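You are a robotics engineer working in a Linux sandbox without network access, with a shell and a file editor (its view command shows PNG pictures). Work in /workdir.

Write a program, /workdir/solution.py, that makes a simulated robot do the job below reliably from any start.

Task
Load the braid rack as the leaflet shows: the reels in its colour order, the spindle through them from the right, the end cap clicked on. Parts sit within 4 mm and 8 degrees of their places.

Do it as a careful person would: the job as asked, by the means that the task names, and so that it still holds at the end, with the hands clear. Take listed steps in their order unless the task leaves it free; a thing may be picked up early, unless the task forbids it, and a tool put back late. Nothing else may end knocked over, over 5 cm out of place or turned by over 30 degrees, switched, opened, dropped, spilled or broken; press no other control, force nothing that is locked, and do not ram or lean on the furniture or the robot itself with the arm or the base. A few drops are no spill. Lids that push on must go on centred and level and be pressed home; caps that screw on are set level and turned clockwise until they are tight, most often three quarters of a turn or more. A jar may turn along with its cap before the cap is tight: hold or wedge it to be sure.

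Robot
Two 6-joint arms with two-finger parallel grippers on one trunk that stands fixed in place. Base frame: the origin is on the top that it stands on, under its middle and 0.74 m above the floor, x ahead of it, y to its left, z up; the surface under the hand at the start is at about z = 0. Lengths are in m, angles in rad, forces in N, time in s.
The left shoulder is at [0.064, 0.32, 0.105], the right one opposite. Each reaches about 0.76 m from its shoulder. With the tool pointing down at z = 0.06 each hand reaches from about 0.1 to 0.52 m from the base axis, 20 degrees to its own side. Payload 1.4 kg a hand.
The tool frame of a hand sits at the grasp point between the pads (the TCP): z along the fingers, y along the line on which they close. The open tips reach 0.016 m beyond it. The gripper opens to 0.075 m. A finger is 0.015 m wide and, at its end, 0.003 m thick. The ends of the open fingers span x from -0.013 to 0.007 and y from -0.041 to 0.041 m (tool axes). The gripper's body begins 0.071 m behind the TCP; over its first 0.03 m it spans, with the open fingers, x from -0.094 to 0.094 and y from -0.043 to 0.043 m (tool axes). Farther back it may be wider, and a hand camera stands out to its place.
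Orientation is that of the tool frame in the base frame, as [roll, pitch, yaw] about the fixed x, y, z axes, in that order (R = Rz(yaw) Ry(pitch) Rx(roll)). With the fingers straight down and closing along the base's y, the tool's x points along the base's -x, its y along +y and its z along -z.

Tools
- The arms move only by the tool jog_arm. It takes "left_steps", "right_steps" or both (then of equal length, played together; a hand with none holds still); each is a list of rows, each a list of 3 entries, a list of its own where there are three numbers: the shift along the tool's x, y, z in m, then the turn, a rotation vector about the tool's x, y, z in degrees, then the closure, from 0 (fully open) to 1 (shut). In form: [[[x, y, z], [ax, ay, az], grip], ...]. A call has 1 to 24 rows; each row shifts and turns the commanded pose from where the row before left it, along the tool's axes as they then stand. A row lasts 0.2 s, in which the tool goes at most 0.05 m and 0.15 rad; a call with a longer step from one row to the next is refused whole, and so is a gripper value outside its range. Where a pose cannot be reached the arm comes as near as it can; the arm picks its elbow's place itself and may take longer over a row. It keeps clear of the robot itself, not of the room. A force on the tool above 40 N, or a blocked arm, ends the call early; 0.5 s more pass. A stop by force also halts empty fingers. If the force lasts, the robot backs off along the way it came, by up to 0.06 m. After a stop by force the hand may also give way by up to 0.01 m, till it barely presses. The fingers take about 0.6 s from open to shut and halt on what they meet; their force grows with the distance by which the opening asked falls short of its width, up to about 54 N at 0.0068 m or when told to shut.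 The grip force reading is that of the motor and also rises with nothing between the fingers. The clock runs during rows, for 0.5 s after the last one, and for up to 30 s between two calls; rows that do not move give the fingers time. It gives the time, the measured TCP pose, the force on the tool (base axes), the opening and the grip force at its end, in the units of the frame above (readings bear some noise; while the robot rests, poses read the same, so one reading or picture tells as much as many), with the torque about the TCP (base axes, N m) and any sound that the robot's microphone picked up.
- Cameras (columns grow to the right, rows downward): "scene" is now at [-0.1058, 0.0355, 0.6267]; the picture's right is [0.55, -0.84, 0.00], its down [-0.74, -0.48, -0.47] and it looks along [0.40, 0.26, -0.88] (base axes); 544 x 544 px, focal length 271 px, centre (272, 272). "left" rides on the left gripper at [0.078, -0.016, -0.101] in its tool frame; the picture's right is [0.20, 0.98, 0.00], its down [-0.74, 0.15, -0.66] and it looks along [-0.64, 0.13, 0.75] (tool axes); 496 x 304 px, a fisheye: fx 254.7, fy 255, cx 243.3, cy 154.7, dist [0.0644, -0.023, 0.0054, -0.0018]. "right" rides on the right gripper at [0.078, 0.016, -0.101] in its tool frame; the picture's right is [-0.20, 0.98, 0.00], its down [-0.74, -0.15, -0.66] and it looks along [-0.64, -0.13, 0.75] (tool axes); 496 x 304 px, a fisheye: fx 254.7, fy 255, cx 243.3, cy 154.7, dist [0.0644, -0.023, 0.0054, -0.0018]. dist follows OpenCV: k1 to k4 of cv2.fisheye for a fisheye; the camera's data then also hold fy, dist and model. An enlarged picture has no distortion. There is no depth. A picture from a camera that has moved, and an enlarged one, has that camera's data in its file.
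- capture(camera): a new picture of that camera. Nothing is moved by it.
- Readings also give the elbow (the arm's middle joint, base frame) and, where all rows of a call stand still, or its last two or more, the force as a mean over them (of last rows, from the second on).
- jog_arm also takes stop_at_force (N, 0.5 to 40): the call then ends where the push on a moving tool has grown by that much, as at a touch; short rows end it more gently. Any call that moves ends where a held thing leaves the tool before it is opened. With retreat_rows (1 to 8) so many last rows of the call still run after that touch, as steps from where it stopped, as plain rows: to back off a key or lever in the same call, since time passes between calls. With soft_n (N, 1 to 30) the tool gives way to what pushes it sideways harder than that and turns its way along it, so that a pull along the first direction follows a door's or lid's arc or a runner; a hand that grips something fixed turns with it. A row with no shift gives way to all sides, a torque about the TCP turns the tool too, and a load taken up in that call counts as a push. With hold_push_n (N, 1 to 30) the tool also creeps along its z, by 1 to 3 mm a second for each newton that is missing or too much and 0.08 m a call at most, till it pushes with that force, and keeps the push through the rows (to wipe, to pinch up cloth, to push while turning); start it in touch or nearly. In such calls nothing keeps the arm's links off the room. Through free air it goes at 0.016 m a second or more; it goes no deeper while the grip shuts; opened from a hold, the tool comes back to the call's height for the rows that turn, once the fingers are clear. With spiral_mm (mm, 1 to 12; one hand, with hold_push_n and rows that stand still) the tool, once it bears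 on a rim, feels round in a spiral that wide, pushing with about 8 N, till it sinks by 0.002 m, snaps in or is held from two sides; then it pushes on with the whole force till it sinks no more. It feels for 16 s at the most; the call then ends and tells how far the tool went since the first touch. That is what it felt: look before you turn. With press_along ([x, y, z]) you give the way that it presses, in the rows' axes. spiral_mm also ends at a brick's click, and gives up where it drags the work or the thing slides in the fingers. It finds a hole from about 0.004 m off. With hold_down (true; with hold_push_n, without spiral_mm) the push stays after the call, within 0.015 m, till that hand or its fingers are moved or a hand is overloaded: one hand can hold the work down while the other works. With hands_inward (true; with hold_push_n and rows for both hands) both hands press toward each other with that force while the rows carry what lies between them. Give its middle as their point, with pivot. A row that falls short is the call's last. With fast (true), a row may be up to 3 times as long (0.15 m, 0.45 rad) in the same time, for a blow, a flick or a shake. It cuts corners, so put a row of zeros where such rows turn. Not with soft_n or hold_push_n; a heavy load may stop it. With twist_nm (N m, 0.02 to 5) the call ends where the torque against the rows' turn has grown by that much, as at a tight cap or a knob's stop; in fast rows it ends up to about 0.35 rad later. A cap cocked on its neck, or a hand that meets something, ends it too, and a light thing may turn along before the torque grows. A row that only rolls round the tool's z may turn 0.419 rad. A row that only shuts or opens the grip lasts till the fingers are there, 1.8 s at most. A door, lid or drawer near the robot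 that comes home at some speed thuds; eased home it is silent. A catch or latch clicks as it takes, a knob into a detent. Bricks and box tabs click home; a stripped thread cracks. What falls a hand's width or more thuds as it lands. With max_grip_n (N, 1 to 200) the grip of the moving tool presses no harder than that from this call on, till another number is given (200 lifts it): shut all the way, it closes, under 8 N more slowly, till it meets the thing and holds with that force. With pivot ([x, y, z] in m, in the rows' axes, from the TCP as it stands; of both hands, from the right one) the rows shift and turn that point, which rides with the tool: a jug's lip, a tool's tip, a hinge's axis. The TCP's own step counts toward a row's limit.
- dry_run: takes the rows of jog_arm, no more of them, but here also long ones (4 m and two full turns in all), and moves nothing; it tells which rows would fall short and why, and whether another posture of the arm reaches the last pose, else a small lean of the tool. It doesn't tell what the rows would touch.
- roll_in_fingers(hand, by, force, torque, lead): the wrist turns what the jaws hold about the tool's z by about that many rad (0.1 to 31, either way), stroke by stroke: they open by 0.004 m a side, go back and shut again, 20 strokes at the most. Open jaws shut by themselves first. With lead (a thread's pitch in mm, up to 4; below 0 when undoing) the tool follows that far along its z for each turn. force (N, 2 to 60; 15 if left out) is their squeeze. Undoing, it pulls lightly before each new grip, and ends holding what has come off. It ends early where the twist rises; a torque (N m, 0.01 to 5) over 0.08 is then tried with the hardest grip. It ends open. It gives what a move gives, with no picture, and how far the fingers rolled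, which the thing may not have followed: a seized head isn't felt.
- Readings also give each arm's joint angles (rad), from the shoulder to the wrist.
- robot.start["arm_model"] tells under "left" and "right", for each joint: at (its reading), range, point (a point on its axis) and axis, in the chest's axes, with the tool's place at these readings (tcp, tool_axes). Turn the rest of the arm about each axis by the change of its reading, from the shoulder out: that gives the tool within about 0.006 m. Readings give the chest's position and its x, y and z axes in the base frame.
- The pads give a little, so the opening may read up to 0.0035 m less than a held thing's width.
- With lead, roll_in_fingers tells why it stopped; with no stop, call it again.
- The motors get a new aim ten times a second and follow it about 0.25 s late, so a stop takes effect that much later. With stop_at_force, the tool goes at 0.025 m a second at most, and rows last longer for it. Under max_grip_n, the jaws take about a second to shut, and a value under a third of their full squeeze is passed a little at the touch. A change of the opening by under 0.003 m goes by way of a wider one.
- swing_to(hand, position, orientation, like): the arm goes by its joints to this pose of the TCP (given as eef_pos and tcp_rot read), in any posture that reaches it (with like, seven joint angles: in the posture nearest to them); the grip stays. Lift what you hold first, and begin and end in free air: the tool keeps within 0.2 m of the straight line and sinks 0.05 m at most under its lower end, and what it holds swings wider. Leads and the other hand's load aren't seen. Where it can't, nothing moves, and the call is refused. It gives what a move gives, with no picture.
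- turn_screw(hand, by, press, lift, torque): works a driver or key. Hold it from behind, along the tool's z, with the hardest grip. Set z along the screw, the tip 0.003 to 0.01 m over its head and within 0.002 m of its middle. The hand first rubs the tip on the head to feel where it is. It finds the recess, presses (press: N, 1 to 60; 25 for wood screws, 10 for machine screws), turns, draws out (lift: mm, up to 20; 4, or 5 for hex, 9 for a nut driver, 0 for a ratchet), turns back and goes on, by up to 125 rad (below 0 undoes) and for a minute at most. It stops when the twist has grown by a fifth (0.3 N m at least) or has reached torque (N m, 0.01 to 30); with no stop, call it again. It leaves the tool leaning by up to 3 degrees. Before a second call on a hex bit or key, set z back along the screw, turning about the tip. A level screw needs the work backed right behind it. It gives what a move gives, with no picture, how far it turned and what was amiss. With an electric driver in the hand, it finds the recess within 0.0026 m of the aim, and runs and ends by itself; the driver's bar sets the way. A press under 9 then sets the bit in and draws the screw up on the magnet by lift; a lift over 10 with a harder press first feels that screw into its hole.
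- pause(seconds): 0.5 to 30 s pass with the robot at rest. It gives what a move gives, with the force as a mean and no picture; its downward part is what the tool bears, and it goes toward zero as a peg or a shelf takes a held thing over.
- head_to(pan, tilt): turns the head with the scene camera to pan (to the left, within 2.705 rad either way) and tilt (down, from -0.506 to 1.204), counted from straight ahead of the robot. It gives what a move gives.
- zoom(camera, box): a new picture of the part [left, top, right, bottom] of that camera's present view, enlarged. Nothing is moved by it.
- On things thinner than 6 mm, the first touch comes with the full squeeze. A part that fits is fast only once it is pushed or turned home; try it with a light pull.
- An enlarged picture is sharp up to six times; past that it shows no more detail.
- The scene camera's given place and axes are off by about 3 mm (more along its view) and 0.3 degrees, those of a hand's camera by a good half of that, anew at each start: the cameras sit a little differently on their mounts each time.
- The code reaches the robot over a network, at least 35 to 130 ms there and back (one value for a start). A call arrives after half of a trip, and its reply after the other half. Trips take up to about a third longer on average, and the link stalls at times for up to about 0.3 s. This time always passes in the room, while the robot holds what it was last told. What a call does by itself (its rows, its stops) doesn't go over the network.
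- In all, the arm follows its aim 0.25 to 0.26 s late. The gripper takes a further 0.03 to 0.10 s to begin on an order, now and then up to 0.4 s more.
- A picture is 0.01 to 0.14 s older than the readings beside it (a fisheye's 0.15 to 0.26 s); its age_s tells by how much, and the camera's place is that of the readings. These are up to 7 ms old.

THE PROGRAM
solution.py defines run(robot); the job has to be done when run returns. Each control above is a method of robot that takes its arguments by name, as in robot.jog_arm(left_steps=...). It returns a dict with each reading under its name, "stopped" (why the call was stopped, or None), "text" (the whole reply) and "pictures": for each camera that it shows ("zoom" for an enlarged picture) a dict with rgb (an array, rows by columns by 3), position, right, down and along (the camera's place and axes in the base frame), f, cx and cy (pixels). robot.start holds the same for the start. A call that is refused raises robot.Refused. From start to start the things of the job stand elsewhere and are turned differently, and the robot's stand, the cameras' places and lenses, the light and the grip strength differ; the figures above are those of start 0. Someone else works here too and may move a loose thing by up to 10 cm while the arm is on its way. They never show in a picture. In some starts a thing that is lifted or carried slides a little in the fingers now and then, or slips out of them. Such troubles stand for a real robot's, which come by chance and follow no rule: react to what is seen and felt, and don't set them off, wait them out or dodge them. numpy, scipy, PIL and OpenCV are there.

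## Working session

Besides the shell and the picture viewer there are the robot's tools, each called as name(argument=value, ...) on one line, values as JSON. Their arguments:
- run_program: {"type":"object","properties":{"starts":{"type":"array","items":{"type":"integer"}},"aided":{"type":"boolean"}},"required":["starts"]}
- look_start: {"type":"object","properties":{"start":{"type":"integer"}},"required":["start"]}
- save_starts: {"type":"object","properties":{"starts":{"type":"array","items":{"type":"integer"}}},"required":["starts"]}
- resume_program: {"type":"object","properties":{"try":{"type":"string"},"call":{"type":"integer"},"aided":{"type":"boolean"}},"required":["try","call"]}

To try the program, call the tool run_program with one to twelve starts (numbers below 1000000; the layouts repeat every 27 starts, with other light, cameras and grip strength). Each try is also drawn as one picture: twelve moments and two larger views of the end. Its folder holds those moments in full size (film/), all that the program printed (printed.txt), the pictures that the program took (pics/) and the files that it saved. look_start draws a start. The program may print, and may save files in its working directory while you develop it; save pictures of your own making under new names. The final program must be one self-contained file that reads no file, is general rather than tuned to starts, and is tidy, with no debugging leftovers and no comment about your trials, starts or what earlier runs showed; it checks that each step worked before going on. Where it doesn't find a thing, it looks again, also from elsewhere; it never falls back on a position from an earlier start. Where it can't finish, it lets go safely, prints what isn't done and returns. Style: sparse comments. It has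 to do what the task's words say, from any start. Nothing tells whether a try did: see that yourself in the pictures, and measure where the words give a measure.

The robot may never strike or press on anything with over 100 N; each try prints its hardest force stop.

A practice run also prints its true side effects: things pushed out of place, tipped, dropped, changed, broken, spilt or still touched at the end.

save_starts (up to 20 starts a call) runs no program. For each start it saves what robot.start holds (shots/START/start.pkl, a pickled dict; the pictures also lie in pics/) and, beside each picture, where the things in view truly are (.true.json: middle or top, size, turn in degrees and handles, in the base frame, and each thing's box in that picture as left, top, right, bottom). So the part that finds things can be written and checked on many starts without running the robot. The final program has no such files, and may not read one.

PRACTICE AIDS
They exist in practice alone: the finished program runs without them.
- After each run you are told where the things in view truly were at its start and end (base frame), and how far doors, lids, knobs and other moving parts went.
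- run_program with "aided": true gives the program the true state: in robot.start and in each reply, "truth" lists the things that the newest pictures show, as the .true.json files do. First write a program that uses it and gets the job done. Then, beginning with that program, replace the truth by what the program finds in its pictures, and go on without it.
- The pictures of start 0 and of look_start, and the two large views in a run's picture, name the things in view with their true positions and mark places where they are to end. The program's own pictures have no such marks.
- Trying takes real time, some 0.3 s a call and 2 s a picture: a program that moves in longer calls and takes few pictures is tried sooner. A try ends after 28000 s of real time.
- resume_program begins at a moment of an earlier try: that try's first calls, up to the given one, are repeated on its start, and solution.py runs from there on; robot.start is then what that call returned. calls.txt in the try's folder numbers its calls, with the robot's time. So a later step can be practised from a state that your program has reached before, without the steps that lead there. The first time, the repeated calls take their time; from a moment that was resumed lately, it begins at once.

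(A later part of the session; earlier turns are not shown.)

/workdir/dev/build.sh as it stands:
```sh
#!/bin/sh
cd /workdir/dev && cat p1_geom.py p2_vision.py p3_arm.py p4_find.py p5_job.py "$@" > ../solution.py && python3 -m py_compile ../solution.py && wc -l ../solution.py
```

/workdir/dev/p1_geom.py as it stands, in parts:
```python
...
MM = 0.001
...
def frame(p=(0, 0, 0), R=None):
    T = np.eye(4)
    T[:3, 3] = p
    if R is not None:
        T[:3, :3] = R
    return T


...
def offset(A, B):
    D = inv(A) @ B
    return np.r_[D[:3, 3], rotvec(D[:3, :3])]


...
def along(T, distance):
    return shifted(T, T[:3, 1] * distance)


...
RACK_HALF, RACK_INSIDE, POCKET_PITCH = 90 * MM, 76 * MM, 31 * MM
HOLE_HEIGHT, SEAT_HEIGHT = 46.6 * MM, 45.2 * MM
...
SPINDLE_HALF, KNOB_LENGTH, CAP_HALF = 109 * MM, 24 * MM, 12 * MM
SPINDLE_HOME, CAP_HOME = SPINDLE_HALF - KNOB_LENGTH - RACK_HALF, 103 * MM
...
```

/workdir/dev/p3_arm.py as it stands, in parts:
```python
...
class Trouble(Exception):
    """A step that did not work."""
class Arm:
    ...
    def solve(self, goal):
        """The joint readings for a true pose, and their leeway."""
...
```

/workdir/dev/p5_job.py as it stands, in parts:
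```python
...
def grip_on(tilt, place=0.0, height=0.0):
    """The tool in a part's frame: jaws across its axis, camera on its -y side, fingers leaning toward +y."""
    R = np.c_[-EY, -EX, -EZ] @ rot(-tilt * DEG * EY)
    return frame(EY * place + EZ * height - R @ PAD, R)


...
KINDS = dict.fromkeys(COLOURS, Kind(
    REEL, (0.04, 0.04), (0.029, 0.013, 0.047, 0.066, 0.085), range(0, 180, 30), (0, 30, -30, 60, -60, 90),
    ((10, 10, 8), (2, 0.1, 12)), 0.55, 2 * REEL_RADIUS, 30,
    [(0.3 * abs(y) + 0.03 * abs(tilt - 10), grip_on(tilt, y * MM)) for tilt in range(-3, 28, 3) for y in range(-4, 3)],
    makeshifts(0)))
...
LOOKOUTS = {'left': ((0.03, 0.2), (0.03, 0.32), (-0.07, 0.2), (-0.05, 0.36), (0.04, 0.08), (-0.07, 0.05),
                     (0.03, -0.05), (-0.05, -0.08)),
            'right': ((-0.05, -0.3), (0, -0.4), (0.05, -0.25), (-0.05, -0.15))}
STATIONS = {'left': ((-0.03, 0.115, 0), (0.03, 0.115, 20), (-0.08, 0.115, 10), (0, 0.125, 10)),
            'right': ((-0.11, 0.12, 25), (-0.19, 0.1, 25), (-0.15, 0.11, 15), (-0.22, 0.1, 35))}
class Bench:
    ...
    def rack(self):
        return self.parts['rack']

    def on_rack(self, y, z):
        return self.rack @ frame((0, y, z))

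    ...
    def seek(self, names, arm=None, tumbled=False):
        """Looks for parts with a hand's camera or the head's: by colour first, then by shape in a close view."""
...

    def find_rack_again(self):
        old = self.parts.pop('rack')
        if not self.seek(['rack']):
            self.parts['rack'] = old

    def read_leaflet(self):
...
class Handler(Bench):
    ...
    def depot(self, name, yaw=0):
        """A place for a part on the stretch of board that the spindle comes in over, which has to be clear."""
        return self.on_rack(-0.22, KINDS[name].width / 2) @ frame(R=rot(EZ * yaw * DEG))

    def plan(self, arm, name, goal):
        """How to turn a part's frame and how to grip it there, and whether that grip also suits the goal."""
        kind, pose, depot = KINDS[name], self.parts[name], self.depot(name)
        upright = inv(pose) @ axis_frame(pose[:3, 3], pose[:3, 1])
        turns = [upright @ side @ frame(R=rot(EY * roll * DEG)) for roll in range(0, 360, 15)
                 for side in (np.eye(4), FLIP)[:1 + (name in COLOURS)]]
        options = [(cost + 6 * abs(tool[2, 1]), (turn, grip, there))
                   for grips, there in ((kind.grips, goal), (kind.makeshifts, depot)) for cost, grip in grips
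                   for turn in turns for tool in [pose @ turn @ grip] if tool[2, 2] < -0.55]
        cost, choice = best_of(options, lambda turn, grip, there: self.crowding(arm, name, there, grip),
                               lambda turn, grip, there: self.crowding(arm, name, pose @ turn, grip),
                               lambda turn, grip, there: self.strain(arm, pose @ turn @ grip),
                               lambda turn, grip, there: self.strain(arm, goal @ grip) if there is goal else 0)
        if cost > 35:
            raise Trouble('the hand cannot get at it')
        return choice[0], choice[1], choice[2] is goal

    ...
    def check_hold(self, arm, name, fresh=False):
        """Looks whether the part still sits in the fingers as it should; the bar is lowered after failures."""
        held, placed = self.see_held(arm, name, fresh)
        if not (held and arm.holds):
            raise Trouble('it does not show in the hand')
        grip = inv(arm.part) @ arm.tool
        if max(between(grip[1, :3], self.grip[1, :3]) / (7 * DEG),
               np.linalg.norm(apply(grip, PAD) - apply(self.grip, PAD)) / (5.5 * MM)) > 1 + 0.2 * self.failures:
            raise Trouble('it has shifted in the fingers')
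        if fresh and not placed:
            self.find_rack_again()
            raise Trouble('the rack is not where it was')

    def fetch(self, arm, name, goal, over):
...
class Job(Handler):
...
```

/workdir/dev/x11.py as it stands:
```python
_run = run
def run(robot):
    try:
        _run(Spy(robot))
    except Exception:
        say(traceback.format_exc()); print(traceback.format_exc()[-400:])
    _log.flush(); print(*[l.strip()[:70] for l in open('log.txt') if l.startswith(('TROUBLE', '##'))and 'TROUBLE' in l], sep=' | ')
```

```bash
cd /workdir; cat > dev/t_plan.py <<'P'
import os,sys,time,pickle
os.chdir('/tmp')
src=''.join(open(f'/workdir/dev/{f}.py').read() for f in ('p1_geom','p2_vision','p3_arm','p4_find','p5_job','p9_debug'))
exec(src)
say=print
class R:
    start=pickle.load(open('/workdir/shots/0/start.pkl','rb'));Refused=ValueError
job=Job(R())
job.order=['red','yellow','green','blue','pink']
job.parts['rack']=frame((.259,.25,.012))
for n,y in zip(('green','red','pink','blue','yellow'),(.42,.475,.53,.585,.64)): job.parts[n]=frame((.289,y,.041))
job.parts['cap']=frame((.154,.45,.033));job.parts['spindle']=frame((.154,.025,.037))
for a in (job.left,job.right):
    print(a.side,[round(a.solve(job.on_rack(y,z)@grip_on(t))[1],2) for y,z,t in STATIONS[a.side]],[round(a.solve(job.rack@frame((x,y,.115))@grip_on(0))[1],2) for x,y in LOOKOUTS[a.side]], a.solve(job.on_rack(.25 if a.side=='left' else -.48,.115)@grip_on(0))[1])
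for k,c in enumerate(job.order):
    seat=job.on_rack((2-k)*POCKET_PITCH,SEAT_HEIGHT)
    print(c,job.plan(job.left,c,seat)[2])
    if c=='green':
        for p,r in (((.2,.5,.025),(90,0,0)),((.17,.25,.025),(90,0,0)),((.27,.05,.025),(90,0,0)),((.2,.55,.0385),(0,0,90)),((.259,.22,.057),(0,0,0)),((.259,.2,.075),(25,0,0)),((.259,.2,.06),(90,0,0)),((.186,.25,.0385),(0,0,0)),((.25,.05,.0385),(0,0,0))):
            old=job.parts[c];job.parts[c]=frame(p,Rotation.from_euler('xyz',r,degrees=True).as_matrix())
            try: print('   ',p,r,job.plan(job.left,c,seat)[2])
            except Trouble: pass
            job.parts[c]=old
    job.parts[c]=seat
thr=job.on_rack(SPINDLE_HOME-5*MM,HOLE_HEIGHT)
print('spindle',job.plan(job.right,'spindle',thr)[2])
for p,r in (((.2,.025,.020),(-2.3,0,0)),((.2,.025,.020),(-2.3,0,35)),((.2,.025,.020),(-2.3,0,-35))):
    job.parts['spindle']=frame(p,Rotation.from_euler('xyz',r,degrees=True).as_matrix());print('   ',p,r,job.plan(job.right,'spindle',thr)[2])
job.parts['spindle']=thr
print('backstop',job.right.solve(job.on_rack(SPINDLE_HOME,HOLE_HEIGHT)@grip_on(36,-SPINDLE_HALF-7*MM,-3*MM))[1])
home=job.on_rack(CAP_HOME,HOLE_HEIGHT)
print('cap',job.plan(job.left,'cap',home)[2])
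for p,r in (((.2,.45,.024),(90,0,0)),((.2,.45,.024),(-90,0,0)),((.2,.45,.024),(0,0,180)),((.2,.45,.024),(0,0,90)),((.2,.45,.024),(0,0,-90))):
    job.parts['cap']=frame(p,Rotation.from_euler('xyz',r,degrees=True).as_matrix());print('   ',p,r,job.plan(job.left,'cap',home)[2])
P
python3 dev/t_plan.py
```

```text
left [np.float64(0.08), np.float64(-0.0), np.float64(-0.08), np.float64(-0.01)] [np.float64(0.11), np.float64(0.01), np.float64(0.1), np.float64(0.02), np.float64(0.11), np.float64(-0.06), np.float64(0.11), np.float64(-0.07)] 0.10359639656942278
right [np.float64(0.31), np.float64(0.52), np.float64(0.15), np.float64(0.75)] [np.float64(0.09), np.float64(0.12), np.float64(-0.06), np.float64(-0.15)] 0.10138069559908282
  PLAN cost 1.9 of 2398 in 1.1s grip [ 0. -4.  0.] z [  0.   40.7 -91.4] x [  0.  -91.4 -40.7] [np.float64(0.2), 0, 0, 0]
red True
  PLAN cost 0.2 of 2398 in 0.1s grip [0. 0. 0.] z [  0.   25.9 -96.6] x [  0.  -96.6 -25.9] [np.float64(0.1), 0, 0, 0]
yellow True
  PLAN cost 0.2 of 2398 in 0.2s grip [0. 0. 0.] z [  0.   25.9 -96.6] x [  0.  -96.6 -25.9] [np.float64(0.1), 0, 0, 0]
green True
  PLAN cost 11.0 of 1152 in 1.0s grip [0. 0. 0.] z [  0.   74.3 -66.9] x [  0.  -66.9 -74.3] [0, 0, 0, 0]
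    (0.2, 0.5, 0.025) (90, 0, 0) False
  PLAN cost 11.3 of 1152 in 4.9s grip [0. 0. 3.] z [  0.   74.3 -66.9] x [  0.  -66.9 -74.3] [0, 0, 0, 0]
    (0.17, 0.25, 0.025) (90, 0, 0) False
  PLAN cost 11.0 of 1152 in 1.6s grip [0. 0. 0.] z [  0.   74.3 -66.9] x [  0.  -66.9 -74.3] [0, 0, 0, 0]
    (0.27, 0.05, 0.025) (90, 0, 0) False
  PLAN cost 0.2 of 2398 in 0.2s grip [0. 0. 0.] z [  0.   25.9 -96.6] x [  0.  -96.6 -25.9] [np.float64(0.1), 0, 0, 0]
    (0.2, 0.55, 0.0385) (0, 0, 90) True
  PLAN cost 0.2 of 2398 in 0.1s grip [0. 0. 0.] z [  0.   25.9 -96.6] x [  0.  -96.6 -25.9] [np.float64(0.1), 0, 0, 0]
    (0.259, 0.22, 0.057) (0, 0, 0) True
  PLAN cost 0.2 of 2150 in 0.2s grip [0. 0. 0.] z [  0.   25.9 -96.6] x [  0.  -96.6 -25.9] [np.float64(0.1), 0, 0, 0]
    (0.259, 0.2, 0.075) (25, 0, 0) True
  PLAN cost 10.8 of 1152 in 0.1s grip [0. 0. 0.] z [  0.  -66.9 -74.3] x [  0.  -74.3  66.9] [0, 0, 0, 0]
    (0.259, 0.2, 0.06) (90, 0, 0) False
  PLAN cost 1.9 of 2398 in 1.0s grip [0. 0. 0.] z [  0.   20.8 -97.8] x [  0.  -97.8 -20.8] [np.float64(0.5), np.float64(1.3), 0, 0]
    (0.186, 0.25, 0.0385) (0, 0, 0) True
  PLAN cost 0.2 of 2398 in 0.2s grip [0. 0. 0.] z [  0.   25.9 -96.6] x [  0.  -96.6 -25.9] [np.float64(0.1), 0, 0, 0]
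    (0.25, 0.05, 0.0385) (0, 0, 0) True
  PLAN cost 0.6 of 2398 in 0.8s grip [0. 0. 0.] z [  0.   20.8 -97.8] x [  0.  -97.8 -20.8] [np.float64(0.5), 0, 0, 0]
blue True
  PLAN cost 2.2 of 2398 in 1.0s grip [0. 0. 0.] z [  0.    5.2 -99.9] x [  0.  -99.9  -5.2] [np.float64(2.0), 0, 0, 0]
pink True
  PLAN cost 0.0 of 674 in 0.0s grip [  0. -99.   0.] z [  0.   46.9 -88.3] x [  0.  -88.3 -46.9] [0, 0, 0, 0]
spindle True
  PLAN cost 1.0 of 674 in 0.1s grip [  0. -99.   2.] z [  0.   46.9 -88.3] x [  0.  -88.3 -46.9] [0, 0, 0, 0]
    (0.2, 0.025, 0.02) (-2.3, 0, 0) True
  PLAN cost 1.0 of 674 in 0.1s grip [  0. -99.   2.] z [  0.   46.9 -88.3] x [  0.  -88.3 -46.9] [0, 0, 0, 0]
    (0.2, 0.025, 0.02) (-2.3, 0, 35) True
  PLAN cost 1.0 of 674 in 0.1s grip [  0. -99.   2.] z [  0.   46.9 -88.3] x [  0.  -88.3 -46.9] [0, 0, 0, 0]
    (0.2, 0.025, 0.02) (-2.3, 0, -35) True
backstop 0.9599190509520994
  PLAN cost 0.0 of 667 in 0.0s grip [0.  2.  3.5] z [  0.  -17.4 -98.5] x [  0.  -98.5  17.4] [0, 0, 0, 0]
cap True
  PLAN cost 15.2 of 576 in 2.3s grip [0. 0. 0.] z [  0.  -66.9 -74.3] x [  0.  -74.3  66.9] [np.float64(0.6), np.float64(3.7), 0, 0]
    (0.2, 0.45, 0.024) (90, 0, 0) False
  PLAN cost 11.5 of 576 in 3.6s grip [-0. -4.  3.] z [  0.   66.9 -74.3] x [ 0.  74.3 66.9] [0, 0, 0, 0]
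    (0.2, 0.45, 0.024) (-90, 0, 0) False
  PLAN cost 4.2 of 667 in 0.1s grip [0.  2.  3.5] z [  0.  -17.4 -98.5] x [  0.  -98.5  17.4] [0, np.float64(2.3), np.float64(0.3), 0]
    (0.2, 0.45, 0.024) (0, 0, 180) True
  PLAN cost 1.8 of 667 in 0.1s grip [0.  2.  3.5] z [  0.  -17.4 -98.5] x [  0.  -98.5  17.4] [0, 0, np.float64(1.8), 0]
    (0.2, 0.45, 0.024) (0, 0, 90) True
  PLAN cost 0.0 of 667 in 0.0s grip [0.  2.  3.5] z [  0.  -17.4 -98.5] x [  0.  -98.5  17.4] [0, 0, 0, 0]
    (0.2, 0.45, 0.024) (0, 0, -90) True
```

```bash
cd /workdir/dev; python3 - <<'P'
s=open('p5_job.py').read()
def rep(a,b):
    global s
    assert s.count(a)==1,a
    s=s.replace(a,b)
rep('''    def find_rack_again(self):
        old = self.parts.pop('rack')
        if not self.seek(['rack']):
            self.parts['rack'] = old
''','''    def check_rack(self):
        old = self.parts.pop('rack')
        if self.seek(['rack']) and np.linalg.norm(offset(old, self.rack)[:3]) > 6 * MM:
            raise Trouble('the rack has moved')
        self.parts['rack'] = old
''')
rep('''            self.find_rack_again()
            raise Trouble('the rack is not where it was')
''','''            self.check_rack()
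''')
rep("kind, pose, depot = KINDS[name], self.parts[name], self.depot(name)","kind, pose = KINDS[name], self.parts[name]\n        anywhere = along(self.depot(name), -1.0)")
rep("(kind.makeshifts, depot))","(kind.makeshifts, anywhere))")
open('p5_job.py','w').write(s)
P
./build.sh p9_debug.py x11.py
```

```text
1469 ../solution.py
```

run_program(starts=[108,107])

```text
start 108: the program ran to its end; ended at 613 s after 375 calls; force stops 0; side effects: none; picture: runs/029_start108/film.png
truly, at the start (base frame, m): braid reel middle [0.289, 0.475, 0.041], turned 145.0 degrees; braid reel middle [0.289, 0.64, 0.041], turned 145.0 degrees; braid reel middle [0.289, 0.42, 0.041], turned 145.0 degrees; braid reel middle [0.289, 0.585, 0.041], turned 145.0 degrees; braid reel middle [0.289, 0.53, 0.041], turned 145.0 degrees; steel spindle middle [0.154, 0.025, 0.037], turned -83.0 degrees; end cap middle [0.154, 0.45, 0.033], turned 90.0 degrees; fabric bolt middle [0.414, -0.31, 0.02], turned -89.0 degrees; fabric bolt middle [0.414, 0.81, 0.02], turned -91.0 degrees; braid board middle [0.239, 0.25, 0.02], turned -90.0 degrees; braid rack middle [0.259, 0.25, 0.046], turned -90.0 degrees
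truly, at the end (base frame, m): braid reel middle [0.259, 0.314, 0.057], turned 0.0 degrees; braid reel middle [0.259, 0.282, 0.057], turned -180.0 degrees; braid reel middle [0.259, 0.252, 0.057], turned -180.0 degrees; braid reel middle [0.259, 0.221, 0.057], turned -180.0 degrees; braid reel middle [0.259, 0.189, 0.057], turned -180.0 degrees; steel spindle middle [0.259, 0.245, 0.057], turned -180.0 degrees; end cap middle [0.259, 0.354, 0.057], turned 179.0 degrees; fabric bolt middle [0.414, -0.31, 0.02], turned -89.0 degrees; braid rack middle [0.259, 0.251, 0.046], turned -90.0 degrees; braid board middle [0.239, 0.25, 0.02], turned -90.0 degrees; braid leaflet middle [0.516, 0.337, 0.133], turned -75.0 degrees; fabric bolt middle [0.414, 0.81, 0.02], turned -91.0 degrees

start 107: the program ran to its end; ended at 600 s after 359 calls; force stops 0; side effects: none; picture: runs/029_start107/film.png
truly, at the start (base frame, m): braid reel middle [0.289, 0.475, 0.041], turned 145.0 degrees; braid reel middle [0.289, 0.64, 0.041], turned 145.0 degrees; braid reel middle [0.289, 0.42, 0.041], turned 145.0 degrees; braid reel middle [0.289, 0.585, 0.041], turned 145.0 degrees; braid reel middle [0.289, 0.53, 0.041], turned 145.0 degrees; steel spindle middle [0.154, 0.025, 0.037], turned -83.0 degrees; end cap middle [0.154, 0.45, 0.033], turned 90.0 degrees; fabric bolt middle [0.414, -0.31, 0.02], turned -89.0 degrees; fabric bolt middle [0.414, 0.81, 0.02], turned -91.0 degrees; braid board middle [0.239, 0.25, 0.02], turned -90.0 degrees; braid rack middle [0.259, 0.25, 0.046], turned -90.0 degrees; braid leaflet middle [0.531, 0.133, 0.133], turned -85.0 degrees
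truly, at the end (base frame, m): braid reel middle [0.259, 0.314, 0.057], turned -180.0 degrees; braid reel middle [0.259, 0.283, 0.057], turned -180.0 degrees; braid reel middle [0.259, 0.252, 0.057], turned -180.0 degrees; braid reel middle [0.259, 0.22, 0.057], turned -180.0 degrees; braid reel middle [0.259, 0.188, 0.057], turned -180.0 degrees; steel spindle middle [0.259, 0.246, 0.057], turned 180.0 degrees; end cap middle [0.26, 0.355, 0.057], turned 179.0 degrees; fabric bolt middle [0.414, -0.31, 0.02], turned -89.0 degrees; braid rack middle [0.259, 0.251, 0.046], turned -90.0 degrees; braid board middle [0.239, 0.25, 0.02], turned -90.0 degrees; fabric bolt middle [0.414, 0.81, 0.02], turned -91.0 degrees; braid leaflet middle [0.531, 0.133, 0.133], turned -85.0 degrees
```

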